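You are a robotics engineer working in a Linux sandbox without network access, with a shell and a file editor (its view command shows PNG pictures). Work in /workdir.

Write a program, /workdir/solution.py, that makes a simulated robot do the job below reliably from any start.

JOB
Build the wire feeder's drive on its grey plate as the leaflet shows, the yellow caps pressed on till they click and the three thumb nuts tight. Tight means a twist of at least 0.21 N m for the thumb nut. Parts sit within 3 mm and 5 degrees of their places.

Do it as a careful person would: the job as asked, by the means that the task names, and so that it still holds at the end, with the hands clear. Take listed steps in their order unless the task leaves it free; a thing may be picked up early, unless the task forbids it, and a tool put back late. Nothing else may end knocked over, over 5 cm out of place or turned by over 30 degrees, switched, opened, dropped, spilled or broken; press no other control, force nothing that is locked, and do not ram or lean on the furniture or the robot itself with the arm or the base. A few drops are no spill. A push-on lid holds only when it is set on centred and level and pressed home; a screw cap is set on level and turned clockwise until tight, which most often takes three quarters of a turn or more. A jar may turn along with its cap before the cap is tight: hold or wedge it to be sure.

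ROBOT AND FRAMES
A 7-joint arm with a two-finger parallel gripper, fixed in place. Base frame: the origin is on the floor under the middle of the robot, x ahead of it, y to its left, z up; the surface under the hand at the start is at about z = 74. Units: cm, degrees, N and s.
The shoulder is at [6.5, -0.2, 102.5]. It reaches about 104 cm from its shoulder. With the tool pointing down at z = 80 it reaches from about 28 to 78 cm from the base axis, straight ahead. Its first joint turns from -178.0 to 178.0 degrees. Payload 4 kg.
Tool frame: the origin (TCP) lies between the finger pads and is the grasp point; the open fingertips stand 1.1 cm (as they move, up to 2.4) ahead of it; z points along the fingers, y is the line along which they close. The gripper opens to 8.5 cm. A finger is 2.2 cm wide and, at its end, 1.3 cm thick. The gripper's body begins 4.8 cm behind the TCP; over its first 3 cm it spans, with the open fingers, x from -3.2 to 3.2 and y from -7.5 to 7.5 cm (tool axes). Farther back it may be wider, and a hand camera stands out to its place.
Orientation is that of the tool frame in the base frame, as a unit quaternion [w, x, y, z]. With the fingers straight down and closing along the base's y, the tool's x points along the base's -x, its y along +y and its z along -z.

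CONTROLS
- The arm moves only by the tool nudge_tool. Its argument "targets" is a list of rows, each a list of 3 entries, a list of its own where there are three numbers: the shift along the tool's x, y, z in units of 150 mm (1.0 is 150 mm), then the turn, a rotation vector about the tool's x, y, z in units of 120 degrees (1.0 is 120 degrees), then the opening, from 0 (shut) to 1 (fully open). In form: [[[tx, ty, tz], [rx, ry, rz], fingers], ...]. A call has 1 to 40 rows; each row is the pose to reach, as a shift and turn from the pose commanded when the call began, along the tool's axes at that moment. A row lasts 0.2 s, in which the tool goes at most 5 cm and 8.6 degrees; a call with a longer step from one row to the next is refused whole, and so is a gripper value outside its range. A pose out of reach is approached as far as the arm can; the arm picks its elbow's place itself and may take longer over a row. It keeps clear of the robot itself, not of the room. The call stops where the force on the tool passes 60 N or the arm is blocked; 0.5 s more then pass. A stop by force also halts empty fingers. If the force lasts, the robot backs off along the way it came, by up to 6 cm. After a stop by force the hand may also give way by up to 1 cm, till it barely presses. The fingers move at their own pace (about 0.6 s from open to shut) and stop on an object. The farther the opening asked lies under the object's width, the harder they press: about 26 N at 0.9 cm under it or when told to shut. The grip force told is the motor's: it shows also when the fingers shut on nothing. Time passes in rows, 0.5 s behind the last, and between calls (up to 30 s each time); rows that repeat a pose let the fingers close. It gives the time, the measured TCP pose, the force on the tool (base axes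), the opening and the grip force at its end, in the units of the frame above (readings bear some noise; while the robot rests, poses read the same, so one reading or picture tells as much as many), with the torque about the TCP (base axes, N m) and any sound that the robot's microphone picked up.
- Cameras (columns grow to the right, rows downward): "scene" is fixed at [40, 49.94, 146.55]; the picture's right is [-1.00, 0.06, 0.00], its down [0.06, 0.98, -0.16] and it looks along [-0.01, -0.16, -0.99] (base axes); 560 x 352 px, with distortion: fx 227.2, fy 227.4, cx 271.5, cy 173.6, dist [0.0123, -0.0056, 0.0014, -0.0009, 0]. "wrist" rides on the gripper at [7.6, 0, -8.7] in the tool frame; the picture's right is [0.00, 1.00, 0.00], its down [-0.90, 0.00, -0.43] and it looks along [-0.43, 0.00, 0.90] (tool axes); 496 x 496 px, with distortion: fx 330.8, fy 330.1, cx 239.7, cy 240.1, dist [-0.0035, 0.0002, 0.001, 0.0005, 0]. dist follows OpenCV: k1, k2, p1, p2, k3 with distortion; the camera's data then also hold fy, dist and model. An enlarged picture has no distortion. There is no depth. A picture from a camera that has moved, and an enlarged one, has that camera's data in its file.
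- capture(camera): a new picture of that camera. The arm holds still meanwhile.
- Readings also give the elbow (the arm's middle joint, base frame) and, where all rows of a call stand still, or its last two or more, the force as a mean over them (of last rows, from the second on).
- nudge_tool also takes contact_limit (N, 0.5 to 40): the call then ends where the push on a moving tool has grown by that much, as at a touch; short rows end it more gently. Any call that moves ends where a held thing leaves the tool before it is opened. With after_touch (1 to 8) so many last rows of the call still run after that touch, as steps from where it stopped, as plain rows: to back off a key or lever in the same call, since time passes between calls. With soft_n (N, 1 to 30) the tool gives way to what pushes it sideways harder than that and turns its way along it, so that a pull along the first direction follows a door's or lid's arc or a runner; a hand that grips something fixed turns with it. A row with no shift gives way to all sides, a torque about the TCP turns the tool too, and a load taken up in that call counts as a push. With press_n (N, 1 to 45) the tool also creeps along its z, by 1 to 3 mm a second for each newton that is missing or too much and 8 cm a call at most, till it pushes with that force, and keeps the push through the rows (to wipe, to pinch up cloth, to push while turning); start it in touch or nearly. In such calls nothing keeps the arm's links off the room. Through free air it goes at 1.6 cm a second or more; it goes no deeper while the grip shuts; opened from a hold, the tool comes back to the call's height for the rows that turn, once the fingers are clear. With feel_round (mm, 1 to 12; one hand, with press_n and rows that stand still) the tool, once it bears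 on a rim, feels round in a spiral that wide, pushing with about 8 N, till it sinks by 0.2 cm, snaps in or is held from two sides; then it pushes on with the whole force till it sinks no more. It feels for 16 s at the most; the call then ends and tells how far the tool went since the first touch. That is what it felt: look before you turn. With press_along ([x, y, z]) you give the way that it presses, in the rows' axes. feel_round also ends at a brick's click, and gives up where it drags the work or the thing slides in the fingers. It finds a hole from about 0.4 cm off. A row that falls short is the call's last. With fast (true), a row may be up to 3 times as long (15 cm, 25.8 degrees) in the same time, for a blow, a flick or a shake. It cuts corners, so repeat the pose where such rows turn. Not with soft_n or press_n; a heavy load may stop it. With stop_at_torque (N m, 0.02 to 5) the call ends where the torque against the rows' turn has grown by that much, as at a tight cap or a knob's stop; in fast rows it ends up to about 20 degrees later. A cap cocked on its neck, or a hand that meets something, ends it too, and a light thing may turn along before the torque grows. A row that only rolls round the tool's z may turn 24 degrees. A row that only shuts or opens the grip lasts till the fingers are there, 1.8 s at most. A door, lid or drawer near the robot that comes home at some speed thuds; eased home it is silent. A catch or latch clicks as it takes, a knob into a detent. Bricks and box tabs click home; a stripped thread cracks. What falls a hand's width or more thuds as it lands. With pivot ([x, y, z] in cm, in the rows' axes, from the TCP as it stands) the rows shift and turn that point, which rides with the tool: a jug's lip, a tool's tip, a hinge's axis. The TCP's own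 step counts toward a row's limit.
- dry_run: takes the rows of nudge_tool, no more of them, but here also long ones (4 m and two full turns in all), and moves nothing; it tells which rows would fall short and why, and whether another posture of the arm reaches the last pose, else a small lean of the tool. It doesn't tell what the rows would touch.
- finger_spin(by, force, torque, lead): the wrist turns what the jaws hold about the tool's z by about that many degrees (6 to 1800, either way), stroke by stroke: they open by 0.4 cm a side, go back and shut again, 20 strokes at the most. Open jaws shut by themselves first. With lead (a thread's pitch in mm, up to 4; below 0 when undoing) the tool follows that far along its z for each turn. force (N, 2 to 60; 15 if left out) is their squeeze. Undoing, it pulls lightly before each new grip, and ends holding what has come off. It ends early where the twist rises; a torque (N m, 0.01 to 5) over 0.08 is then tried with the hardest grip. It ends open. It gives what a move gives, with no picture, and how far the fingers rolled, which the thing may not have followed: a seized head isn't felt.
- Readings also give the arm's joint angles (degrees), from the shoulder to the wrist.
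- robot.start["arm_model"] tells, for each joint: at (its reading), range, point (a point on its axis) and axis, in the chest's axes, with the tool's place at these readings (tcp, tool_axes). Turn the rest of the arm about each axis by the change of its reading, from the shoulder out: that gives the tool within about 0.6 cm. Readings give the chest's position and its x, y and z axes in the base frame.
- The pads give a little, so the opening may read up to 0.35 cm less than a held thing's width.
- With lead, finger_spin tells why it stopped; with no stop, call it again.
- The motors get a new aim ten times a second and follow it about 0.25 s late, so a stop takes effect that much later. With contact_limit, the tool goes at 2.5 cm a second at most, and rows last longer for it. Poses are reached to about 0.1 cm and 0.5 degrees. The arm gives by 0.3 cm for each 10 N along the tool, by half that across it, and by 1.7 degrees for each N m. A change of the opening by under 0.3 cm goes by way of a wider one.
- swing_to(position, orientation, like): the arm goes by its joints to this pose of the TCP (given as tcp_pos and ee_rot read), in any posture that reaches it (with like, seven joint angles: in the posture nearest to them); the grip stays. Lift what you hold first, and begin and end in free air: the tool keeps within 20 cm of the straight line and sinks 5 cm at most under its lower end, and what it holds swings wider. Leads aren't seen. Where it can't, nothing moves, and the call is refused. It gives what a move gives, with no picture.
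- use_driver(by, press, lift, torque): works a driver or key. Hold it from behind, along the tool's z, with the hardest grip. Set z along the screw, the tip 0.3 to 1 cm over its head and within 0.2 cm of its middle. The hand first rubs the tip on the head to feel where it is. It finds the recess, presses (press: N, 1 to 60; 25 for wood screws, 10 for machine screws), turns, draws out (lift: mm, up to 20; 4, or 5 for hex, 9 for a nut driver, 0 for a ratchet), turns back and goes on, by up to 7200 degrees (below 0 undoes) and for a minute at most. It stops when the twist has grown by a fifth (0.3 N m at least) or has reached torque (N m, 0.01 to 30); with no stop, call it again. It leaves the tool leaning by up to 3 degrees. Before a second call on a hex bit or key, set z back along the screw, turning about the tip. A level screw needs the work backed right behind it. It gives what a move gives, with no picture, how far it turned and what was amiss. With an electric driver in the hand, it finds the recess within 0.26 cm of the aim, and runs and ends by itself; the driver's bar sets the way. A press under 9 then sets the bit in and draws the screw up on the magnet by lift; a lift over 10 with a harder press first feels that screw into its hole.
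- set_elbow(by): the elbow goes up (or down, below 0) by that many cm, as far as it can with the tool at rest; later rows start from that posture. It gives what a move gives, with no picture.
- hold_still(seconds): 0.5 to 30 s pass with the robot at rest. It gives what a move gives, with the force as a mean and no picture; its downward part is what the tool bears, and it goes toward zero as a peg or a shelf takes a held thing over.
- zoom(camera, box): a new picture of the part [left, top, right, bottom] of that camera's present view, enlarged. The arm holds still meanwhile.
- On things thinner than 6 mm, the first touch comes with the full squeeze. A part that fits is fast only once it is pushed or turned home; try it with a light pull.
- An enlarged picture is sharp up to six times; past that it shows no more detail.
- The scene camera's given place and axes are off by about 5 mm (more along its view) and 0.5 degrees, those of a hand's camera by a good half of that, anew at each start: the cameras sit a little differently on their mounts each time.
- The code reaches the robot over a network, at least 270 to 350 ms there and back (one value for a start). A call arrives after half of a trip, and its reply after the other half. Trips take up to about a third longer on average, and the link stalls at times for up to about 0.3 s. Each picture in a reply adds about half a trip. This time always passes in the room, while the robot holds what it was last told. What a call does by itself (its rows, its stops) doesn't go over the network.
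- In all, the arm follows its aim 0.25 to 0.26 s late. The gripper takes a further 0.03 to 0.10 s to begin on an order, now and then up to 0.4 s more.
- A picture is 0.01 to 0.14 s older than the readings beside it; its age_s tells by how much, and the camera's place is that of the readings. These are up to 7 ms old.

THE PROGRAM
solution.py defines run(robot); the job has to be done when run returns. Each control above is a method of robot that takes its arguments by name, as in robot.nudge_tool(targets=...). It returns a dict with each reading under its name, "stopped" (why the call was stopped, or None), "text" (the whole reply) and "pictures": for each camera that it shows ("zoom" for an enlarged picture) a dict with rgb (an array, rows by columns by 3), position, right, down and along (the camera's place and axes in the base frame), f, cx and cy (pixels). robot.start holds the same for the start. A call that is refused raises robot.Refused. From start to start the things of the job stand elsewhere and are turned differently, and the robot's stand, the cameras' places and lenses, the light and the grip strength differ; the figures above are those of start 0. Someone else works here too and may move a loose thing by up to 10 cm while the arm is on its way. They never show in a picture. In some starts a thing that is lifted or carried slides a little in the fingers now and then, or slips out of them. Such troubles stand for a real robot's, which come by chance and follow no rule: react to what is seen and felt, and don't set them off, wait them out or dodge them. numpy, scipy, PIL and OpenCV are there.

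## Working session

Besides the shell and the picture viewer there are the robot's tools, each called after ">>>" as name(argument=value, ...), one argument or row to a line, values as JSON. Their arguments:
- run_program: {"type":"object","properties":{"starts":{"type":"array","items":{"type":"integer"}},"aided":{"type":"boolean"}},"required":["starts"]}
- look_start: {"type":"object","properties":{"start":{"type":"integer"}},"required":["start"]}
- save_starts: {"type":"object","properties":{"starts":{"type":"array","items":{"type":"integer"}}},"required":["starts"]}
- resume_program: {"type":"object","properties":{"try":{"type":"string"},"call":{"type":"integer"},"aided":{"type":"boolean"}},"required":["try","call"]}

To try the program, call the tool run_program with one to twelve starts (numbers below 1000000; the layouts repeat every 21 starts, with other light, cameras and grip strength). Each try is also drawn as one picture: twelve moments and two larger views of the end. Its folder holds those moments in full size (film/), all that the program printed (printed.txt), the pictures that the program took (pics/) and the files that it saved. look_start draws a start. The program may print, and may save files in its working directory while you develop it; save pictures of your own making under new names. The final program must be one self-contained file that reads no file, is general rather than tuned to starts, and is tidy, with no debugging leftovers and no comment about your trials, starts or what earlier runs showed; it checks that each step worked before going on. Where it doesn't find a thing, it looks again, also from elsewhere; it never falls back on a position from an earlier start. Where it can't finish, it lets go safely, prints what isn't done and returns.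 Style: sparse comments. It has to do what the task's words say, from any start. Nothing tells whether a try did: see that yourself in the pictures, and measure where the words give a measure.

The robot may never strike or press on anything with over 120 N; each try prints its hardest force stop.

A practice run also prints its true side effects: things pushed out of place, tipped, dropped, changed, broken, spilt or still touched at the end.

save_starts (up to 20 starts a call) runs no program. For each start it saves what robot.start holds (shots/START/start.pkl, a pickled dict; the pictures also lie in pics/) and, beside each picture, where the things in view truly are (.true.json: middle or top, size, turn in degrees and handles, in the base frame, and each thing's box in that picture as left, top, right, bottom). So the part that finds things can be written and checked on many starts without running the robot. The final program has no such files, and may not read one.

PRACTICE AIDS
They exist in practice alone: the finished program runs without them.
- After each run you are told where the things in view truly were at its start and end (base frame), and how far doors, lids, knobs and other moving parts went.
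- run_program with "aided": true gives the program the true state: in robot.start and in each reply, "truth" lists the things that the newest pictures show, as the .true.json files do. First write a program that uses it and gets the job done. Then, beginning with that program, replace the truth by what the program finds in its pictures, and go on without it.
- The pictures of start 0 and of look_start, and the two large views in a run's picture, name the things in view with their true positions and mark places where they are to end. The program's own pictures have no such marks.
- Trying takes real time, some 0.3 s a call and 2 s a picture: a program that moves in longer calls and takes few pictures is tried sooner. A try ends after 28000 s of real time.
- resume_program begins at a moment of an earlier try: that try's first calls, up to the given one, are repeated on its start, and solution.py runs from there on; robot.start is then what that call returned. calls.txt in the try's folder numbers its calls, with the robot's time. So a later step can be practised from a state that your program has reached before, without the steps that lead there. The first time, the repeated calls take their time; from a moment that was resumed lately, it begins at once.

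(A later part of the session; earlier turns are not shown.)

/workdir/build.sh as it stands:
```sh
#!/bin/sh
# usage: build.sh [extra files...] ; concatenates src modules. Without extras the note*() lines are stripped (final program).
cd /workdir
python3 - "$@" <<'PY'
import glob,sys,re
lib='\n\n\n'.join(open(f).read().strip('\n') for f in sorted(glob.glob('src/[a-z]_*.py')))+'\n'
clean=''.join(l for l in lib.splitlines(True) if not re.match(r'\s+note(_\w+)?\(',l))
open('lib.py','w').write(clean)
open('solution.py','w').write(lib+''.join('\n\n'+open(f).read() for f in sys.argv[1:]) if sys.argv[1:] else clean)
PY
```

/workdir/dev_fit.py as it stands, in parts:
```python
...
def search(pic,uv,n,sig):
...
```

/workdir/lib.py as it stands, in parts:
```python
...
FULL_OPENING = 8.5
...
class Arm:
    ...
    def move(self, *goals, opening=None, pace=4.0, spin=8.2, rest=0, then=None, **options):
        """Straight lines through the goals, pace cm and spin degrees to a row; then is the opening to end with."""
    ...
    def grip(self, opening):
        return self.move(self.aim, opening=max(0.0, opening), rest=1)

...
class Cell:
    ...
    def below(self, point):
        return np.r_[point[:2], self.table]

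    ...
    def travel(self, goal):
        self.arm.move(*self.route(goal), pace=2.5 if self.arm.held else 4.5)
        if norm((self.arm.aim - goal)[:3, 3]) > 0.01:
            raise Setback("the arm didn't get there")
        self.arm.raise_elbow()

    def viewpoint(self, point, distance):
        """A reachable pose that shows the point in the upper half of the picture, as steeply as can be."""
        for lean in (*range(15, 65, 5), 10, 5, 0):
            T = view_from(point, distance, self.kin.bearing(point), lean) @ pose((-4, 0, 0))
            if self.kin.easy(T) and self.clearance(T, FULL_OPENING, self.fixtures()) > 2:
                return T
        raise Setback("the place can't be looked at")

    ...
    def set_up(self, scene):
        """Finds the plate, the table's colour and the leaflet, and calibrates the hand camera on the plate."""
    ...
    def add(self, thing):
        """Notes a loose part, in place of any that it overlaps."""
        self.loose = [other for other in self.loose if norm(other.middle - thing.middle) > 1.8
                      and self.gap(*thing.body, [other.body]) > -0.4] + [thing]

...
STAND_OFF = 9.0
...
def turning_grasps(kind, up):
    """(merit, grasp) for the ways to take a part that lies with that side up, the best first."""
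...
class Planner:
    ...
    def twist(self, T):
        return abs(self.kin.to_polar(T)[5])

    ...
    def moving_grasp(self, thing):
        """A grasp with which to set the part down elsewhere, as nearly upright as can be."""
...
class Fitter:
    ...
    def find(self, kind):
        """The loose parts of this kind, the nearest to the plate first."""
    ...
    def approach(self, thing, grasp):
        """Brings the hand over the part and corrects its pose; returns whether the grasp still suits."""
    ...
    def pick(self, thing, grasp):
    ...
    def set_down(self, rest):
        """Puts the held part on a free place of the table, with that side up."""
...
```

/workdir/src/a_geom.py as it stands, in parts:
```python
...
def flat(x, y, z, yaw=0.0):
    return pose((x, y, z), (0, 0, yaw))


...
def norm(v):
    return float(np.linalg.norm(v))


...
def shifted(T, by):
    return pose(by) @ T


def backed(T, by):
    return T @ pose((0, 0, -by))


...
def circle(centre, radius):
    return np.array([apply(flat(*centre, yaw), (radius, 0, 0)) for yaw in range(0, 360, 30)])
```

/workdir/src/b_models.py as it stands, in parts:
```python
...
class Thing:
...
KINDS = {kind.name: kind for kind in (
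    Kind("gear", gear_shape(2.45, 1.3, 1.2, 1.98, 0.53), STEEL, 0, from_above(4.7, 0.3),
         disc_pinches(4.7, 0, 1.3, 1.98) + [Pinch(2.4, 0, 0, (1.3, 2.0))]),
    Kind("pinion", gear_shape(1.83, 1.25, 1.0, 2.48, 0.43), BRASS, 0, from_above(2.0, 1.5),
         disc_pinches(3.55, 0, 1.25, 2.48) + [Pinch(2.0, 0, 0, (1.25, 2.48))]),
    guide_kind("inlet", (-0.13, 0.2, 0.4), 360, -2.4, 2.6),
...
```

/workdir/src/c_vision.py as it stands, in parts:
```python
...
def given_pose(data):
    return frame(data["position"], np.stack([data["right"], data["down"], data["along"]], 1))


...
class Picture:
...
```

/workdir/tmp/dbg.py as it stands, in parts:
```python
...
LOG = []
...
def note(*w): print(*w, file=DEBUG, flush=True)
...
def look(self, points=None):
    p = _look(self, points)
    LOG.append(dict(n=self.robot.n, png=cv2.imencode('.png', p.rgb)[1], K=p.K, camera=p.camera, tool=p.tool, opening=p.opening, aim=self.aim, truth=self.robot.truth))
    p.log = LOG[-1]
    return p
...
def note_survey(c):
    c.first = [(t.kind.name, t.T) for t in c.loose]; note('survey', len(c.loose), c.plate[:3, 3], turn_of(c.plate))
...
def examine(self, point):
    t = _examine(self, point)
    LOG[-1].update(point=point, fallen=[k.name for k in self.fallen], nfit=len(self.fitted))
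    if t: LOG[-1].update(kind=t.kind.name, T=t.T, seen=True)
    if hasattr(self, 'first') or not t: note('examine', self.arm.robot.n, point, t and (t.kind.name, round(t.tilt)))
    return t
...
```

```bash
cd /workdir; for s in 25 34; do echo "=== $s"; grep -n "=== STEP" runs/023_start$s/debug.txt | tail -3; n=$(grep -n "=== STEP" runs/023_start$s/debug.txt | tail -1 | cut -d: -f1); tail -n +$n runs/023_start$s/debug.txt | cut -c1-260 | head -60; done
```

```text
=== 25
638:=== STEP lever 1722.7
661:=== STEP lever 1778.0
705:=== STEP nut 1899.5
=== STEP nut 1899.5
grasp nut [47.725 46.425 74.008] 0 None 2.9 4.5 [48.046 62.413 77.091  0.    -0.    -3.046]
   [743 1906.4] nudge_tool {'targets': 13} tcp [47.88, 46.51, 85.82] F [0.3, -1.1, 0.0] w 4.52 q [38, 55, -23, 58, 19, 71, -14]  
close look [ 0.236  0.088 -0.   ] [ 0. -0.  0.] 0.8
   [745 1908.5] nudge_tool {'targets': 1} tcp [48.03, 46.6, 83.58] F [0.4, -0.7, 1.5] w 4.52 q [38, 56, -22, 59, 20, 68, -14]  
   [746 1913.7] nudge_tool {'targets': 22, 'contact_limit': 5} tcp [47.92, 46.54, 77.16] F [-0.6, -0.8, -0.2] w 4.52 q [39, 60, -21, 62, 21, 61, -15]  
   [747 1915.4] nudge_tool {'targets': 2} tcp [47.92, 46.53, 77.18] F [0.9, 0.0, 0.1] w 2.88 q [39, 60, -21, 62, 21, 60, -15]  
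width 2.88 2.9
first [0.033 0.009 0.015] 0.87
slant [0.013 0.019 0.025] [ 0.163 -0.024 -0.001]
   [749 1917.9] nudge_tool {'targets': 3} tcp [47.89, 46.54, 79.71] F [-0.5, -0.6, 0.6] w 2.88 q [39, 58, -21, 62, 20, 63, -15]  
   [751 1930.3] nudge_tool {'targets': 6} tcp [45.01, 44.35, 90.23] F [-0.9, -0.7, -0.5] w 2.88 q [38, 47, -23, 65, 18, 71, -14]  
TESTDROP nut [-2.935 12.096  5.928]
   [752 1932.6] nudge_tool {'targets': 7} tcp [39.5, 39.9, 91.58] F [-0.3, 0.1, -0.5] w 4.41 q [35, 38, -26, 81, 18, 65, -16]  
DROPPED test drop [-3.78   4.943 10.571]
   [753 1933.9] nudge_tool {'targets': 2} tcp [39.55, 39.86, 97.69] F [0.3, 0.1, -0.7] w 4.41 q [35, 35, -27, 75, 16, 74, -14]  
   [755 1936.6] nudge_tool {'targets': 7} tcp [38.33, 33.36, 105.0] F [-0.3, 0.3, 0.3] w 8.47 q [22, 14, -30, 94, 9, 59, -8]  
   [756 1937.8] set_elbow {'by': 20} tcp [38.34, 33.37, 104.98] F [0.0, 0.5, 0.8] w 8.47 q [22, 14, -30, 94, 9, 59, -8]  {'out of reach, approached as far as the arm can': 'row 1'}
ON PLATE None None
   [759 1940.8] nudge_tool {'targets': 6} tcp [38.77, 39.28, 105.83] F [0.7, 0.2, -0.1] w 8.47 q [29, 20, -30, 85, 13, 63, -11]  
   [760 1942.7] set_elbow {'by': 20} tcp [38.76, 39.25, 105.84] F [0.3, -0.4, 0.4] w 8.47 q [43, 18, -10, 85, 4, 62, -3]  {'out of reach, approached as far as the arm can': 'row 1'}
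examine 762 [53.238 51.987 74.008] ('nut', 90)
grasp nut [52.672 51.329 75.659] 90 [0.831 0.556 0.   ] 2.9 4.5 [ 47.792  69.827  77.601  -4.823 -19.47   -3.222]
   [764 1978.3] nudge_tool {'targets': 13} tcp [50.42, 49.95, 86.38] F [0.3, 0.3, 1.4] w 4.46 q [50, 45, -2, 77, 11, 39, -14]  
close look [ 0.164  0.202 -0.142] [-0.031 -4.719  0.077] 0.84
   [766 1980.4] nudge_tool {'targets': 1} tcp [51.53, 50.91, 83.73] F [-0.3, -0.2, -0.9] w 4.46 q [49, 52, -3, 67, 10, 47, -12]  
   [767 1985.7] nudge_tool {'targets': 22, 'contact_limit': 5} tcp [53.04, 52.06, 77.51] F [0.9, -0.9, 0.0] w 4.46 q [49, 59, -2, 64, 10, 43, -12]  
   [768 1987.2] nudge_tool {'targets': 2} tcp [53.05, 52.06, 77.52] F [-0.6, -0.2, -0.8] w 2.86 q [49, 59, -2, 64, 10, 43, -12]  
width 2.86 2.9
   [769 1988.7] nudge_tool {'targets': 3} tcp [53.06, 51.94, 79.95] F [-0.4, 0.0, 0.3] w 2.86 q [49, 57, -2, 64, 10, 45, -11]  
set down [-20.43    2.026  -5.558] [0.831 0.556 0.   ]
   [771 1998.8] nudge_tool {'targets': 22} tcp [26.01, 49.87, 81.54] F [1.1, 0.1, 0.1] w 2.86 q [90, 42, 18, 98, 12, 34, -65]  
SLID [0.046 0.081 0.   ] 0.35 1.0 free [0.028 0.006 0.27 ] [ 0.226  4.597 -0.001] 1.0
   [774 2003.4] nudge_tool {'targets': 1, 'contact_limit': 3} tcp [25.96, 50.1, 78.25] F [-0.3, 1.7, -0.4] w 2.86 q [85, 46, 14, 95, 9, 35, -61]  
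   [775 2005.6] nudge_tool {'targets': 6, 'contact_limit': 3} tcp [26.11, 50.02, 77.45] F [-0.1, -1.4, 0.8] w 2.86 q [85, 47, 14, 95, 9, 34, -61] STOP stopped in row 6: the force on the tool changed by as much as was asked 
   [776 2007.2] nudge_tool {'targets': 2} tcp [26.11, 50.02, 77.45] F [-0.4, -0.5, 0.0] w 4.06 q [85, 47, 14, 95, 9, 34, -61]  
   [777 2008.9] nudge_tool {'targets': 4} tcp [25.04, 49.93, 81.39] F [0.2, 0.1, 0.8] w 4.06 q [86, 42, 14, 95, 9, 38, -62]  
grasp nut [25.662 49.607 75.45 ] 90 [0. 0. 1.] 2.9 4.5 [ 66.639  55.064  77.031  19.01   23.481 -46.461]
   [779 2014.5] nudge_tool {'targets': 14} tcp [32.0, 52.67, 84.76] F [0.8, -0.9, -0.3] w 4.47 q [56, 75, -3, 19, -12, 112, -39]  
close look [-0.025 -0.031 -0.143] [ 0.655 -0.959  1.135] 0.92
   [781 2016.6] nudge_tool {'targets': 1} tcp [30.91, 51.96, 82.57] F [-0.6, 0.2, -0.4] w 4.47 q [56, 72, -4, 29, -13, 105, -39]  
   [782 2021.9] nudge_tool {'targets': 22, 'contact_limit': 5} tcp [27.82, 50.67, 76.88] F [0.0, -0.6, -0.2] w 4.47 q [57, 70, -4, 44, -12, 92, -37]  
   [783 2023.4] nudge_tool {'targets': 2} tcp [27.82, 50.66, 76.87] F [-0.1, -0.4, -0.1] w 2.85 q [57, 70, -4, 45, -12, 92, -37]  
width 2.85 2.9
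   [784 2024.9] nudge_tool {'targets': 3} tcp [27.82, 50.5, 79.44] F [0.7, 0.2, -1.0] w 2.85 q [56, 68, -4, 45, -12, 94, -38]  
set down [-20.   3.  -7.] [0. 0. 1.]
   [786 2032.9] nudge_tool {'targets': 24} tcp [25.17, 50.64, 80.46] F [0.6, -1.1, -0.4] w 2.85 q [113, 73, 39, 68, 17, 73, -121]  
   [787 2035.0] set_elbow {'by': 20} tcp [25.18, 50.66, 80.5] F [0.6, -0.9, -0.2] w 1.56 q [100, 68, 10, 68, 42, 82, -137]  {'out of reach, approached as far as the arm can': 'row 1'}
DROPPED the nut slipped out of the fingers [-21.516   2.432  -0.508]
   [788 2036.1] nudge_tool {'targets': 2} tcp [25.21, 50.68, 80.6] F [-0.3, 0.6, 1.0] w 1.56 q [100, 68, 10, 68, 42, 82, -137] STOP stopped in row 1: the held thing left the tool 
   [790 2043.4] nudge_tool {'targets': 30} tcp [38.49, 33.4, 104.88] F [0.0, -0.1, 0.4] w 8.52 q [30, 13, -20, 94, 6, 59, -5]  
ON PLATE None None
   [793 2047.8] nudge_tool {'targets': 12} tcp [24.86, 49.68, 105.73] F [0.3, -0.1, 0.7] w 8.48 q [51, 22, -28, 81, 13, 64, -10]  
   [794 2049.6] set_elbow {'by': 20} tcp [24.86, 49.65, 105.76] F [0.3, -0.1, -0.3] w 8.52 q [61, 21, -12, 81, 5, 64, -4]  {'out of reach, approached as far as the arm can': 'row 1'}
examine 796 [30.968 48.243 74.008] ('nut', 0)
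grasp nut [30.834 48.121 74.008] 0 None 2.9 4.5 [62.699 54.143 77.091  0.    -0.    72.301]
   [798 2086.6] nudge_tool {'targets': 17} tcp [30.86, 48.28, 86.15] F [-0.1, 0.4, -0.4] w 4.55 q [50, 44, -22, 81, 18, 59, 59]  
close look [-0.018  0.173 -0.   ] [-0. -0. -0.] 0.66
   [800 2088.7] nudge_tool {'targets': 1} tcp [30.86, 48.39, 83.66] F [0.0, -0.3, 0.7] w 4.55 q [51, 46, -22, 82, 19, 56, 58]  
   [801 2094.7] nudge_tool {'targets': 22, 'contact_limit': 5} tcp [30.83, 48.39, 77.22] F [-0.3, 0.5, -0.8] w 4.48 q [52, 51, -20, 84, 21, 48, 56]  
=== 34
761:=== STEP nut 1847.9
841:=== STEP nut 2037.5
937:=== STEP nut 2283.3
=== STEP nut 2283.3
grasp nut [-0.125 65.051 74.041] 0 None 2.9 4.5 [95.38  65.32  77.124 -0.    -0.    -5.38 ]
   [969 2289.8] nudge_tool {'targets': 19} tcp [-0.19, 65.01, 85.95] F [0.5, -0.1, 0.7] w 4.52 q [87, 59, -25, 48, 22, 76, -16]  
close look [-0.054  0.064  0.   ] [-0.  0.  0.] 0.89
   [971 2291.4] nudge_tool {'targets': 1} tcp [-0.23, 65.1, 83.66] F [0.2, -0.1, 0.7] w 4.52 q [86, 60, -24, 50, 22, 73, -16]  
   [972 2296.7] nudge_tool {'targets': 22, 'contact_limit': 5} tcp [-0.07, 65.07, 77.01] F [-0.1, 0.1, 0.7] w 4.52 q [86, 65, -24, 54, 24, 66, -18]  
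   [973 2298.1] nudge_tool {'targets': 2} tcp [-0.22, 65.12, 77.09] F [0.3, 1.0, 1.3] w 2.86 q [86, 65, -24, 53, 24, 66, -18]  
width 2.86 2.9
first [ 0.007 -0.003  0.023] 0.85
slant [-0.009  0.083  0.078] [ 0.606  0.231 -0.003]
   [975 2300.3] nudge_tool {'targets': 3} tcp [-0.16, 65.05, 79.52] F [0.0, 1.0, -1.1] w 2.86 q [86, 63, -25, 53, 24, 68, -17]  
   [977 2308.3] nudge_tool {'targets': 10} tcp [13.76, 67.6, 79.56] F [-1.2, 0.0, 0.8] w 2.86 q [77, 67, -22, 42, 22, 74, -13]  
TESTDROP nut [-36.598   1.253  -4.49 ]
   [978 2310.5] nudge_tool {'targets': 7} tcp [20.81, 66.87, 79.54] F [-0.2, 0.1, 0.2] w 4.39 q [71, 68, -21, 40, 20, 75, -11]  
DROPPED test drop [-31.089   5.773  -1.5  ]
   [979 2311.7] nudge_tool {'targets': 2} tcp [20.84, 66.83, 85.56] F [0.2, 0.5, 0.1] w 4.39 q [72, 64, -22, 36, 20, 82, -10]  
   [981 2315.5] nudge_tool {'targets': 13} tcp [38.59, 40.25, 105.03] F [0.1, 0.3, 0.5] w 8.51 q [34, 20, -24, 85, 10, 62, -8]  
ON PLATE None None
   [984 2319.8] nudge_tool {'targets': 13} tcp [20.63, 66.0, 105.89] F [0.0, 1.0, -0.3] w 8.51 q [68, 44, -27, 43, 21, 80, -9]  
   [985 2321.3] set_elbow {'by': 20} tcp [20.63, 66.0, 105.88] F [-0.1, 0.3, 0.3] w 8.51 q [71, 43, -18, 44, 14, 80, -6]  {'out of reach, approached as far as the arm can': 'row 1'}
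examine 987 [15.409 67.135 74.041] ('nut', 0)
grasp nut [15.549 67.101 74.041] 0 None 2.9 4.5 [81.898 67.758 77.124 -0.    -0.    -6.898]
   [989 2347.5] nudge_tool {'targets': 12} tcp [15.68, 67.04, 86.07] F [-0.4, 0.8, 0.3] w 4.54 q [77, 62, -15, 39, 14, 80, -12]  
close look [-0.046  0.076  0.   ] [0. 0. 0.] 0.95
   [991 2349.5] nudge_tool {'targets': 1} tcp [15.44, 67.2, 83.49] F [-0.2, 0.0, -0.3] w 4.54 q [77, 63, -15, 41, 14, 77, -12]  
   [992 2354.7] nudge_tool {'targets': 22, 'contact_limit': 5} tcp [15.53, 67.22, 77.08] F [0.4, 0.1, 1.0] w 4.54 q [77, 67, -15, 44, 14, 70, -13]  
   [993 2356.3] nudge_tool {'targets': 2} tcp [15.52, 67.23, 77.09] F [0.4, -0.5, -0.6] w 2.89 q [77, 67, -15, 44, 14, 69, -13]  
width 2.89 2.9
first [ 0.042 -0.006  0.02 ] 0.75
slant [0.017 0.096 0.091] [ 0.722 -0.134 -0.001]
   [995 2358.6] nudge_tool {'targets': 3} tcp [15.53, 67.21, 79.65] F [0.8, -0.8, -1.2] w 2.89 q [77, 66, -15, 44, 14, 72, -13]  
   [997 2370.7] nudge_tool {'targets': 27} tcp [41.33, 52.61, 89.99] F [1.6, 0.0, 1.5] w 1.63 q [51, 52, -12, 52, 10, 77, -7] STOP stopped in row 23: the held thing left the tool {'heard': 'thud'}
DROPPED the nut slipped out of the fingers [-6.498 10.222  8.946]
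   [998 2371.9] nudge_tool {'targets': 2} tcp [41.21, 52.75, 95.96] F [0.2, -1.2, -0.4] w 1.63 q [52, 51, -13, 44, 10, 86, -6]  
   [1000 2374.7] nudge_tool {'targets': 8} tcp [38.41, 40.4, 105.06] F [0.4, -0.3, -0.3] w 8.55 q [40, 19, -15, 85, 6, 61, -5]  
ON PLATE None None
   [1003 2378.1] nudge_tool {'targets': 8} tcp [40.6, 51.85, 105.9] F [-0.1, 1.0, -0.1] w 8.55 q [49, 34, -15, 60, 10, 72, -6]  
examine 1005 [50.279 51.406 74.041] ('nut', 0)
examine 1006 [48.221 50.245 74.041] None
grasp nut [50.37  51.533 74.041] 0 None 2.9 4.5 [49.261 67.988 77.124  0.    -0.    -4.261]
   [1008 2415.1] nudge_tool {'targets': 12} tcp [50.45, 51.47, 86.2] F [-1.1, 0.5, -0.4] w 4.52 q [46, 62, -10, 38, 9, 81, -7]  
close look [-0.213 -0.082 -0.   ] [-0.  0.  0.] 0.81
   [1010 2417.2] nudge_tool {'targets': 1} tcp [50.19, 51.42, 83.6] F [0.2, -0.4, 0.0] w 4.52 q [46, 63, -10, 41, 9, 77, -8]  
   [1011 2422.4] nudge_tool {'targets': 22, 'contact_limit': 5} tcp [50.27, 51.45, 76.99] F [-0.1, -0.3, -0.3] w 4.52 q [46, 67, -10, 44, 9, 69, -8]  
   [1012 2423.8] nudge_tool {'targets': 2} tcp [50.26, 51.49, 77.02] F [1.2, -0.3, 1.8] w 2.91 q [46, 67, -10, 44, 9, 69, -8]  
width 2.91 2.9
first [ 0.044  0.017 -0.001] 0.33
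   [1014 2426.1] nudge_tool {'targets': 3} tcp [50.23, 51.56, 79.58] F [-0.1, 0.5, -0.2] w 2.6 q [46, 65, -10, 43, 9, 72, -8]  
   [1016 2436.8] nudge_tool {'targets': 13} tcp [50.25, 51.56, 79.56] F [1.0, 0.1, 1.0] w 1.62 q [46, 65, -10, 43, 9, 72, -8] STOP stopped in row 1: the held thing left the tool 
DROPPED the nut slipped out of the fingers [ 0.546 15.79  -1.486]
   [1017 2438.0] nudge_tool {'targets': 2} tcp [50.17, 51.46, 85.52] F [-0.5, 0.2, -0.1] w 1.62 q [46, 62, -10, 39, 9, 79, -7]  
   [1019 2441.8] nudge_tool {'targets': 13} tcp [38.56, 40.29, 105.11] F [0.2, -0.9, 0.0] w 8.52 q [40, 19, -15, 85, 6, 62, -5]  
ON PLATE None None
   [1022 2445.3] nudge_tool {'targets': 9} tcp [49.48, 50.82, 105.82] F [0.8, -1.0, 0.2] w 8.52 q [45, 42, -12, 46, 9, 78, -4]  
examine 1024 [50.789 51.157 74.041] ('nut', 9)
examine 1025 [48.309 50.243 74.041] None
grasp nut [50.927 51.13  74.286] 9 [0. 0. 1.] 2.9 4.5 [49.06  68.086 77.184 -8.738  0.683 -3.641]
   [1027 2494.7] nudge_tool {'targets': 12} tcp [49.7, 52.46, 86.12] F [0.3, 0.5, 1.5] w 4.52 q [52, 64, -6, 34, 14, 83, -11]  
close look [-0.097 -0.106  0.005] [ 2.846  7.969 -6.246] 0.84
   [1029 2496.7] nudge_tool {'targets': 2} tcp [49.57, 51.2, 83.62] F [-0.9, 0.0, -0.3] w 4.52 q [48, 56, -11, 58, 18, 61, -9]  
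```

```bash
cd /workdir; for s in 25 34; do echo "=== $s"; n=$(grep -n "^sweep" runs/023_start$s/debug.txt | tail -1 | cut -d: -f1); sed -n "$((n-32)),$((n+12))p" runs/023_start$s/debug.txt | cut -c1-230; done; ls runs/023_start25 runs/023_start34
```

```text
=== 25
   [781 2016.6] nudge_tool {'targets': 1} tcp [30.91, 51.96, 82.57] F [-0.6, 0.2, -0.4] w 4.47 q [56, 72, -4, 29, -13, 105, -39]  
   [782 2021.9] nudge_tool {'targets': 22, 'contact_limit': 5} tcp [27.82, 50.67, 76.88] F [0.0, -0.6, -0.2] w 4.47 q [57, 70, -4, 44, -12, 92, -37]  
   [783 2023.4] nudge_tool {'targets': 2} tcp [27.82, 50.66, 76.87] F [-0.1, -0.4, -0.1] w 2.85 q [57, 70, -4, 45, -12, 92, -37]  
width 2.85 2.9
   [784 2024.9] nudge_tool {'targets': 3} tcp [27.82, 50.5, 79.44] F [0.7, 0.2, -1.0] w 2.85 q [56, 68, -4, 45, -12, 94, -38]  
set down [-20.   3.  -7.] [0. 0. 1.]
   [786 2032.9] nudge_tool {'targets': 24} tcp [25.17, 50.64, 80.46] F [0.6, -1.1, -0.4] w 2.85 q [113, 73, 39, 68, 17, 73, -121]  
   [787 2035.0] set_elbow {'by': 20} tcp [25.18, 50.66, 80.5] F [0.6, -0.9, -0.2] w 1.56 q [100, 68, 10, 68, 42, 82, -137]  {'out of reach, approached as far as the arm can': 'row 1'}
DROPPED the nut slipped out of the fingers [-21.516   2.432  -0.508]
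   [788 2036.1] nudge_tool {'targets': 2} tcp [25.21, 50.68, 80.6] F [-0.3, 0.6, 1.0] w 1.56 q [100, 68, 10, 68, 42, 82, -137] STOP stopped in row 1: the held thing left the tool 
   [790 2043.4] nudge_tool {'targets': 30} tcp [38.49, 33.4, 104.88] F [0.0, -0.1, 0.4] w 8.52 q [30, 13, -20, 94, 6, 59, -5]  
ON PLATE None None
   [793 2047.8] nudge_tool {'targets': 12} tcp [24.86, 49.68, 105.73] F [0.3, -0.1, 0.7] w 8.48 q [51, 22, -28, 81, 13, 64, -10]  
   [794 2049.6] set_elbow {'by': 20} tcp [24.86, 49.65, 105.76] F [0.3, -0.1, -0.3] w 8.52 q [61, 21, -12, 81, 5, 64, -4]  {'out of reach, approached as far as the arm can': 'row 1'}
examine 796 [30.968 48.243 74.008] ('nut', 0)
grasp nut [30.834 48.121 74.008] 0 None 2.9 4.5 [62.699 54.143 77.091  0.    -0.    72.301]
   [798 2086.6] nudge_tool {'targets': 17} tcp [30.86, 48.28, 86.15] F [-0.1, 0.4, -0.4] w 4.55 q [50, 44, -22, 81, 18, 59, 59]  
close look [-0.018  0.173 -0.   ] [-0. -0. -0.] 0.66
   [800 2088.7] nudge_tool {'targets': 1} tcp [30.86, 48.39, 83.66] F [0.0, -0.3, 0.7] w 4.55 q [51, 46, -22, 82, 19, 56, 58]  
   [801 2094.7] nudge_tool {'targets': 22, 'contact_limit': 5} tcp [30.83, 48.39, 77.22] F [-0.3, 0.5, -0.8] w 4.48 q [52, 51, -20, 84, 21, 48, 56]  
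   [802 2096.2] nudge_tool {'targets': 2} tcp [30.75, 48.4, 77.22] F [-0.2, 0.6, -0.6] w 2.86 q [52, 51, -20, 84, 21, 48, 56]  
width 2.86 2.9
first [-0.017  0.011  0.004] 0.33
   [804 2098.4] nudge_tool {'targets': 3} tcp [30.74, 48.28, 79.75] F [0.2, 0.4, 0.0] w 2.86 q [52, 49, -20, 84, 19, 51, 58]  
   [806 2113.4] nudge_tool {'targets': 19} tcp [34.49, 35.02, 92.08] F [-0.2, 0.7, 0.7] w 2.86 q [49, 26, -2, 97, 1, 57, -2]  
   [807 2114.8] nudge_tool {'targets': 3} tcp [34.51, 35.11, 91.07] F [-0.5, -0.7, 0.8] w 2.86 q [49, 27, -2, 97, 1, 55, -2]  
SLID [-0.02  -0.022 -0.001] 0.36 1.0 free [-0.83   0.027  0.853] [-0.209  0.02   0.   ] 0.86
off [ 0.697 -0.551  2.005] [ 0.205 -0.038 -0.163]
   [809 2118.3] nudge_tool {'targets': 3} tcp [35.06, 35.81, 90.77] F [0.5, 0.4, -0.6] w 2.86 q [49, 29, -2, 96, 1, 56, -2]  
off [0.036 0.085 1.703] [ 0.186 -0.075 -0.16 ]
   [811 2121.3] nudge_tool {'targets': 7, 'contact_limit': 5} tcp [34.97, 35.87, 89.59] F [-1.0, -0.1, 1.3] w 2.86 q [49, 30, -3, 96, 1, 54, -2] STOP stopped in row 6: the force on the tool changed by as much as was asked 
short [-0.039  0.025  0.513]
sweep -50 50 0.512889230076695
   [812 2123.9] nudge_tool {'targets': 4, 'stop_at_torque': 0.12} tcp [34.71, 35.3, 89.31] F [1.2, 0.0, 12.3] w 2.82 q [77, 32, 39, 100, -24, 56, -28]  
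   [813 2127.2] nudge_tool {'targets': 9} tcp [34.14, 35.01, 87.82] F [-0.2, 0.0, 0.1] w 2.25 q [29, 35, -34, 99, 23, 54, 28]  
   [814 2130.2] nudge_tool {'targets': 6, 'stop_at_torque': 0.12} tcp [34.39, 35.09, 88.48] F [-0.7, 0.3, -1.0] w 2.25 q [77, 33, 39, 100, -25, 55, -28]  
   [815 2133.6] nudge_tool {'targets': 9} tcp [34.35, 35.03, 88.57] F [0.2, 0.5, 0.1] w 2.25 q [28, 34, -34, 99, 23, 54, 28]  
   [816 2135.9] nudge_tool {'targets': 6, 'stop_at_torque': 0.12} tcp [34.31, 35.11, 88.55] F [-0.1, 0.6, 0.6] w 2.25 q [77, 33, 39, 100, -24, 55, -29]  
   [817 2139.6] nudge_tool {'targets': 9} tcp [34.39, 34.98, 88.55] F [0.9, 0.0, -0.5] w 2.25 q [28, 34, -35, 99, 23, 55, 28]  
   [818 2141.8] nudge_tool {'targets': 6, 'stop_at_torque': 0.12} tcp [34.39, 35.09, 88.46] F [0.7, -0.1, 0.4] w 2.25 q [76, 33, 38, 101, -24, 55, -28]  
   [819 2145.2] nudge_tool {'targets': 9} tcp [34.35, 35.01, 88.48] F [0.7, 0.3, -0.4] w 2.25 q [29, 34, -34, 99, 23, 54, 28]  
   [820 2147.4] nudge_tool {'targets': 6, 'stop_at_torque': 0.12} tcp [34.39, 35.06, 88.46] F [1.3, 0.2, 0.1] w 2.25 q [76, 33, 38, 101, -24, 55, -28]  
   [821 2150.8] nudge_tool {'targets': 9} tcp [34.36, 35.06, 88.52] F [-0.4, -0.4, 0.5] w 2.25 q [28, 34, -35, 98, 23, 55, 28]  
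   [822 2153.1] nudge_tool {'targets': 6, 'stop_at_torque': 0.12} tcp [34.35, 35.07, 88.42] F [-0.1, 0.0, 0.1] w 2.25 q [76, 33, 38, 100, -24, 55, -28]  
   [823 2156.4] nudge_tool {'targets': 9} tcp [34.35, 34.98, 88.47] F [0.5, 0.4, 0.2] w 2.25 q [28, 34, -35, 98, 23, 55, 28]  
=== 34
   [1027 2494.7] nudge_tool {'targets': 12} tcp [49.7, 52.46, 86.12] F [0.3, 0.5, 1.5] w 4.52 q [52, 64, -6, 34, 14, 83, -11]  
close look [-0.097 -0.106  0.005] [ 2.846  7.969 -6.246] 0.84
   [1029 2496.7] nudge_tool {'targets': 2} tcp [49.57, 51.2, 83.62] F [-0.9, 0.0, -0.3] w 4.52 q [48, 56, -11, 58, 18, 61, -9]  
   [1030 2502.0] nudge_tool {'targets': 22, 'contact_limit': 5} tcp [50.57, 51.3, 77.17] F [-1.0, 0.5, 0.3] w 4.52 q [48, 61, -10, 58, 18, 55, -9]  
   [1031 2503.4] nudge_tool {'targets': 2} tcp [50.6, 51.31, 77.26] F [-0.4, 0.4, 2.6] w 2.96 q [48, 61, -10, 58, 18, 55, -9]  
width 2.96 2.9
   [1032 2504.8] nudge_tool {'targets': 3} tcp [50.56, 51.29, 79.64] F [-0.2, -0.1, 0.3] w 2.96 q [48, 60, -10, 57, 18, 58, -9]  
set down [20. -0. -7.] [0. 0. 1.]
   [1034 2517.4] nudge_tool {'targets': 21} tcp [52.86, 26.55, 81.03] F [0.0, 0.4, -0.3] w 2.96 q [24, 45, -9, 86, 9, 49, -7]  
SLID [ 0.124 -0.076  0.001] 0.48 1.0 free [-0.336 -0.045  0.44 ] [ 0.442 -3.127 -0.003] 0.57
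   [1037 2521.6] nudge_tool {'targets': 1, 'contact_limit': 3} tcp [52.99, 26.65, 78.14] F [0.0, 0.3, -0.4] w 2.96 q [24, 46, -8, 90, 10, 40, -8]  
   [1038 2523.6] nudge_tool {'targets': 6, 'contact_limit': 3} tcp [53.04, 26.71, 77.38] F [-0.5, -0.2, 0.3] w 2.96 q [25, 47, -8, 90, 10, 39, -8] STOP stopped in row 6: the force on the tool changed by as much as was asked 
   [1039 2525.0] nudge_tool {'targets': 2} tcp [53.04, 26.71, 77.38] F [-0.6, -0.3, -0.1] w 4.16 q [25, 47, -8, 90, 10, 39, -8]  
   [1040 2526.6] nudge_tool {'targets': 4} tcp [52.82, 26.58, 81.38] F [-0.2, 0.4, 1.0] w 4.16 q [24, 43, -9, 90, 9, 44, -7]  
grasp nut [52.823 26.638 74.044] 0 None 2.9 4.5 [29.618 53.86  77.126 -0.     0.    -0.   ]
   [1042 2529.9] nudge_tool {'targets': 6} tcp [52.84, 26.6, 86.09] F [-0.3, 0.7, -0.6] w 4.51 q [24, 42, -10, 82, 8, 58, -6]  
close look [ 0.163 -0.014 -0.   ] [ 0.  0. -0.] 0.74
   [1044 2531.7] nudge_tool {'targets': 1} tcp [53.0, 26.66, 83.6] F [-0.1, 0.3, -0.2] w 4.51 q [24, 44, -9, 83, 8, 54, -6]  
   [1045 2536.9] nudge_tool {'targets': 22, 'contact_limit': 5} tcp [52.91, 26.7, 77.11] F [-0.1, 0.3, -0.4] w 4.51 q [25, 50, -8, 85, 9, 46, -7]  
   [1046 2538.4] nudge_tool {'targets': 2} tcp [52.9, 26.69, 77.12] F [-0.4, -0.7, 0.1] w 2.89 q [25, 50, -8, 85, 9, 46, -7]  
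width 2.89 2.9
first [-0.012  0.029  0.002] 0.26
   [1048 2540.5] nudge_tool {'targets': 3} tcp [52.87, 26.67, 79.58] F [0.6, -0.7, -0.8] w 2.89 q [24, 47, -9, 85, 9, 49, -7]  
   [1050 2554.1] nudge_tool {'targets': 21} tcp [43.11, 45.19, 90.91] F [-1.2, 0.0, -0.3] w 2.89 q [44, 45, -14, 67, 10, 70, -7]  
   [1051 2555.6] nudge_tool {'targets': 3} tcp [43.08, 45.16, 89.83] F [-0.8, 0.4, -0.6] w 2.89 q [44, 45, -14, 68, 10, 68, -7]  
SLID [-0.092 -0.011  0.002] 0.3 1.0 free [-0.607 -0.001  0.919] [0.32 0.17 0.  ] 0.68
off [0.527 0.222 1.995] [-0.253  0.115  0.099]
   [1053 2558.6] nudge_tool {'targets': 2} tcp [43.47, 45.66, 89.62] F [0.3, 0.2, -0.8] w 2.89 q [44, 46, -14, 66, 11, 69, -7]  
SLID [-0.003 -0.001  0.002] 0.67 1.0 free [-0.01  -0.003  0.009] [ 0.052 -0.073 -0.   ] 0.67
off [-0.03  -0.021  1.813] [-0.254  0.098  0.083]
   [1055 2562.6] nudge_tool {'targets': 8, 'contact_limit': 5} tcp [43.44, 45.65, 88.39] F [0.4, 0.5, 1.4] w 2.89 q [44, 47, -13, 66, 11, 68, -8] STOP stopped in row 8: the force on the tool changed by as much as was asked 
short [0.009 0.023 0.551]
sweep -50 50 0.5511156889260036
   [1056 2565.4] nudge_tool {'targets': 4, 'stop_at_torque': 0.12} tcp [43.25, 45.27, 88.4] F [-0.1, -1.8, 14.0] w 2.89 q [64, 46, 27, 71, -21, 67, -36]  
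   [1057 2568.6] nudge_tool {'targets': 9} tcp [42.87, 45.07, 86.47] F [0.0, 0.4, -1.1] w 2.28 q [31, 54, -44, 69, 36, 71, 26]  {'heard': 'thud'}
   [1058 2570.8] nudge_tool {'targets': 6, 'stop_at_torque': 0.12} tcp [43.08, 45.12, 87.39] F [-0.8, 0.0, -0.8] w 2.28 q [64, 47, 26, 72, -21, 66, -36]  
   [1059 2574.1] nudge_tool {'targets': 9} tcp [43.04, 45.1, 87.42] F [0.1, 1.0, -0.3] w 2.28 q [30, 53, -44, 69, 36, 71, 26]  
   [1060 2576.4] nudge_tool {'targets': 6, 'stop_at_torque': 0.12} tcp [43.04, 45.13, 87.22] F [0.5, -0.1, -1.0] w 2.28 q [64, 47, 27, 72, -22, 66, -36]  
   [1061 2579.6] nudge_tool {'targets': 9} tcp [43.08, 45.11, 87.35] F [-0.5, 0.2, -0.6] w 2.28 q [30, 53, -44, 69, 36, 71, 26]  
   [1062 2581.8] nudge_tool {'targets': 6, 'stop_at_torque': 0.12} tcp [43.07, 45.12, 87.32] F [-1.1, 0.3, -0.5] w 2.28 q [64, 47, 27, 72, -22, 66, -36]  
   [1063 2585.1] nudge_tool {'targets': 9} tcp [43.06, 45.1, 87.3] F [0.2, 0.4, 0.8] w 2.28 q [30, 53, -44, 69, 36, 71, 26]  
   [1064 2587.3] nudge_tool {'targets': 6, 'stop_at_torque': 0.12} tcp [43.03, 45.14, 87.29] F [-0.3, -0.5, -0.1] w 2.28 q [64, 47, 26, 72, -21, 66, -37]  
   [1065 2590.7] nudge_tool {'targets': 9} tcp [43.07, 45.11, 87.26] F [0.1, 0.3, 0.3] w 2.28 q [30, 53, -44, 69, 36, 71, 26]  
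   [1066 2592.8] nudge_tool {'targets': 6, 'stop_at_torque': 0.12} tcp [43.13, 45.14, 87.27] F [0.6, -0.3, 1.1] w 2.28 q [64, 47, 28, 71, -22, 66, -36]  
   [1067 2596.2] nudge_tool {'targets': 9} tcp [43.08, 45.13, 87.26] F [-0.3, -0.1, -0.4] w 2.28 q [30, 53, -44, 70, 37, 71, 26]  
runs/023_start25:
calls.txt
debug.txt
film.png
printed.txt
solution.py

runs/023_start34:
calls.txt
debug.txt
film.png
printed.txt
solution.py
```

```bash
cd /workdir; cat > tmp/flip.py <<'EOF'
def _flip(robot):
    f, scene = Fitter(robot), robot.start["pictures"]["scene"]
    cell, arm = f.cell, f.arm
    cell.set_up(Picture(scene, given_pose(scene)))
    cell.search(lambda: all(map(f.complete, KINDS.values())))
    note_survey(cell)
    for name in ("nut", "cap", "gear", "pinion"):
        kind = KINDS[name]
        kind.best_up = (0, 0, -1); turning_grasps.cache_clear()
        thing = f.find(kind)[0]
        note("=== FLIP", name)
        try:
            for _ in range(5):
                grasp = f.plan.moving_grasp(thing)
                if grasp is None: note("no grasp"); break
                if not f.approach(thing, grasp):
                    cell.fallen.add(kind)
                    thing = min(f.find(kind), key=lambda t: norm(t.middle - thing.middle)); continue
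                f.pick(thing, grasp)
                f.set_down(grasp.rest)
                thing = cell.loose[-1]
                if grasp.rest[2] < -0.9: break
            note("flipped", thing.T[:3, 3], thing.tilt)
            p = cell.below(thing.middle)
            cell.fallen.add(kind)
            for d in (44, 34):
                arm.opening = FULL_OPENING
                cell.travel(cell.viewpoint(p, d))
                t = cell.examine(p)
                LOG[-1].update(tag=(name, d), real=thing.T)
            up = Thing(kind, flat(*p))
            grasp = max(kind.grasps, key=lambda g: -f.plan.twist(up.T @ g.hold))
            tool = up.T @ grasp.hold
            arm.opening = min(8.5, grasp.width + 1.6)
            cell.travel(backed(tool, STAND_OFF))
            cell.look(); LOG[-1].update(tag=(name, 'whole'), real=thing.T)
            cell.look(circle(p + Z, 4)); LOG[-1].update(tag=(name, 'close'), real=thing.T)
            arm.move(backed(tool, 4))
            cell.look(circle(p + Z, 3)); LOG[-1].update(tag=(name, 'closer'), real=thing.T)
            if name != 'pinion':
                arm.move(tool, contact_limit=5, pace=0.3)
                arm.grip(grasp.width - 1.3)
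                cell.look(circle(p + Z, 2.5)); LOG[-1].update(tag=(name, 'held'), real=thing.T)
                arm.grip(grasp.width + 1.6)
            arm.move(backed(tool, 9))
        except Setback as e:
            note("SETBACK", e); arm.held = None
            arm.move(shifted(arm.aim, 6 * Z))
        kind.best_up = (0, 0, 1); turning_grasps.cache_clear()
_run = _flip
EOF
./build.sh tmp/dbg.py tmp/flip.py; python3 -c "import solution"; rm -f debug.txt
```

```text
(no output)
```

>>> run_program(
  starts=[3,6],
  aided=true,
)

```text
start 3: the program ran to its end; ended at 597 s after 255 calls; force stops 0; side effects: fd gear1 is still touched; picture: runs/024_start3/film.png
truly, at the start (base frame, cm): brass pinion middle [45.3, 8.7, 75.3], turned -6.0 degrees; drive gear middle [33.6, 45.8, 75.0], turned -158.0 degrees; grooved drive roll middle [35.0, 27.1, 75.0], turned 135.0 degrees; drive gear middle [22.5, 34.0, 75.0], turned -142.0 degrees; grooved drive roll middle [37.0, 18.6, 75.0], turned -12.0 degrees; inlet guide middle [43.1, 42.1, 76.0], turned 34.0 degrees; centre guide middle [21.8, 49.6, 76.0], turned -158.0 degrees; outlet guide middle [38.8, 34.6, 76.0], turned -81.0 degrees; pressure arm middle [65.9, -2.9, 76.5], turned -124.0 degrees; pressure roll middle [82.2, 1.7, 75.0], turned 142.0 degrees; tension lever middle [75.4, 11.1, 75.1], turned 176.0 degrees; pressure arm middle [78.5, -7.2, 76.5], turned 109.0 degrees; pressure roll middle [51.0, -4.9, 75.0], turned -142.0 degrees; tension lever middle [61.9, 25.0, 75.1], turned 19.0 degrees; pivot bridge middle [92.7, -10.9, 74.5], turned 143.0 degrees; retaining cap middle [45.6, 1.9, 74.8], turned 130.0 degrees
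truly, at the end (base frame, cm): brass pinion middle [45.3, 8.8, 75.3], turned -5.0 degrees; drive gear middle [33.6, 45.8, 75.0], turned -158.0 degrees; grooved drive roll middle [35.0, 27.1, 75.0], turned 135.0 degrees; drive gear middle [44.2, 7.4, 86.0], turned -27.0 degrees; grooved drive roll middle [37.0, 18.6, 75.0], turned -12.0 degrees; inlet guide middle [43.1, 42.1, 76.0], turned 34.0 degrees; centre guide middle [21.8, 49.6, 76.0], turned -158.0 degrees; outlet guide middle [38.8, 34.6, 76.0], turned -81.0 degrees; pressure arm middle [65.9, -2.9, 76.5], turned -124.0 degrees; pressure roll middle [82.2, 1.7, 75.0], turned 142.0 degrees; tension lever middle [75.4, 11.1, 75.1], turned 176.0 degrees; pressure arm middle [78.5, -7.2, 76.5], turned 109.0 degrees; pressure roll middle [51.0, -4.9, 75.0], turned -142.0 degrees; tension lever middle [61.9, 25.0, 75.1], turned 19.0 degrees; pivot bridge middle [92.7, -10.9, 74.5], turned 143.0 degrees; thumb nut middle [55.1, 34.3, 75.1], turned -134.0 degrees

start 6: the program ran to its end; ended at 445 s after 198 calls; force stops 0; side effects: none; picture: runs/024_start6/film.png
truly, at the start (base frame, cm): brass pinion middle [32.1, 32.4, 75.3], turned -60.0 degrees; drive gear middle [9.5, 75.5, 75.0], turned 124.0 degrees; grooved drive roll middle [47.6, 52.4, 75.0], turned 173.0 degrees; drive gear middle [15.2, 51.9, 75.0], turned -61.0 degrees; grooved drive roll middle [21.9, 70.5, 75.0], turned 103.0 degrees; inlet guide middle [33.1, 63.4, 76.0], turned -140.0 degrees; centre guide middle [21.0, 58.0, 76.0], turned 115.0 degrees; outlet guide middle [-2.2, 66.4, 76.0], turned 119.0 degrees; pressure arm middle [49.1, 26.0, 76.5], turned 88.0 degrees; pressure roll middle [83.9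, 21.4, 75.0], turned -77.0 degrees; tension lever middle [62.7, 28.1, 75.1], turned 65.0 degrees; pressure arm middle [58.3, 17.8, 76.5], turned 142.0 degrees; pressure roll middle [75.2, 7.8, 75.0], turned -178.0 degrees; tension lever middle [70.1, 19.2, 75.1], turned -104.0 degrees; pivot bridge middle [67.7, 42.1, 74.5], turned -116.0 degrees; retaining cap middle [74.4, 48.0, 74.8], turned -71.0 degrees
truly, at the end (base frame, cm): brass pinion middle [13.4, 61.1, 75.3], turned 92.0 degrees; drive gear middle [9.5, 75.5, 75.0], turned 124.0 degrees; grooved drive roll middle [47.6, 52.4, 75.0], turned 173.0 degrees; drive gear middle [20.2, 43.4, 75.0], turned -67.0 degrees; grooved drive roll middle [21.9, 70.5, 75.0], turned 103.0 degrees; inlet guide middle [33.1, 63.4, 76.0], turned -140.0 degrees; centre guide middle [21.0, 58.0, 76.0], turned 115.0 degrees; outlet guide middle [-2.2, 66.4, 76.0], turned 119.0 degrees; pressure arm middle [49.1, 26.0, 76.5], turned 88.0 degrees; pressure roll middle [83.9, 21.4, 75.0], turned -77.0 degrees; tension lever middle [62.7, 28.1, 75.1], turned 65.0 degrees; pressure arm middle [58.3, 17.8, 76.5], turned 142.0 degrees; pressure roll middle [75.2, 7.8, 75.0], turned -178.0 degrees; tension lever middle [70.1, 19.3, 75.1], turned -105.0 degrees; pivot bridge middle [67.7, 42.1, 74.5], turned -116.0 degrees; retaining cap middle [74.4, 48.0, 74.8], turned -71.0 degrees
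```

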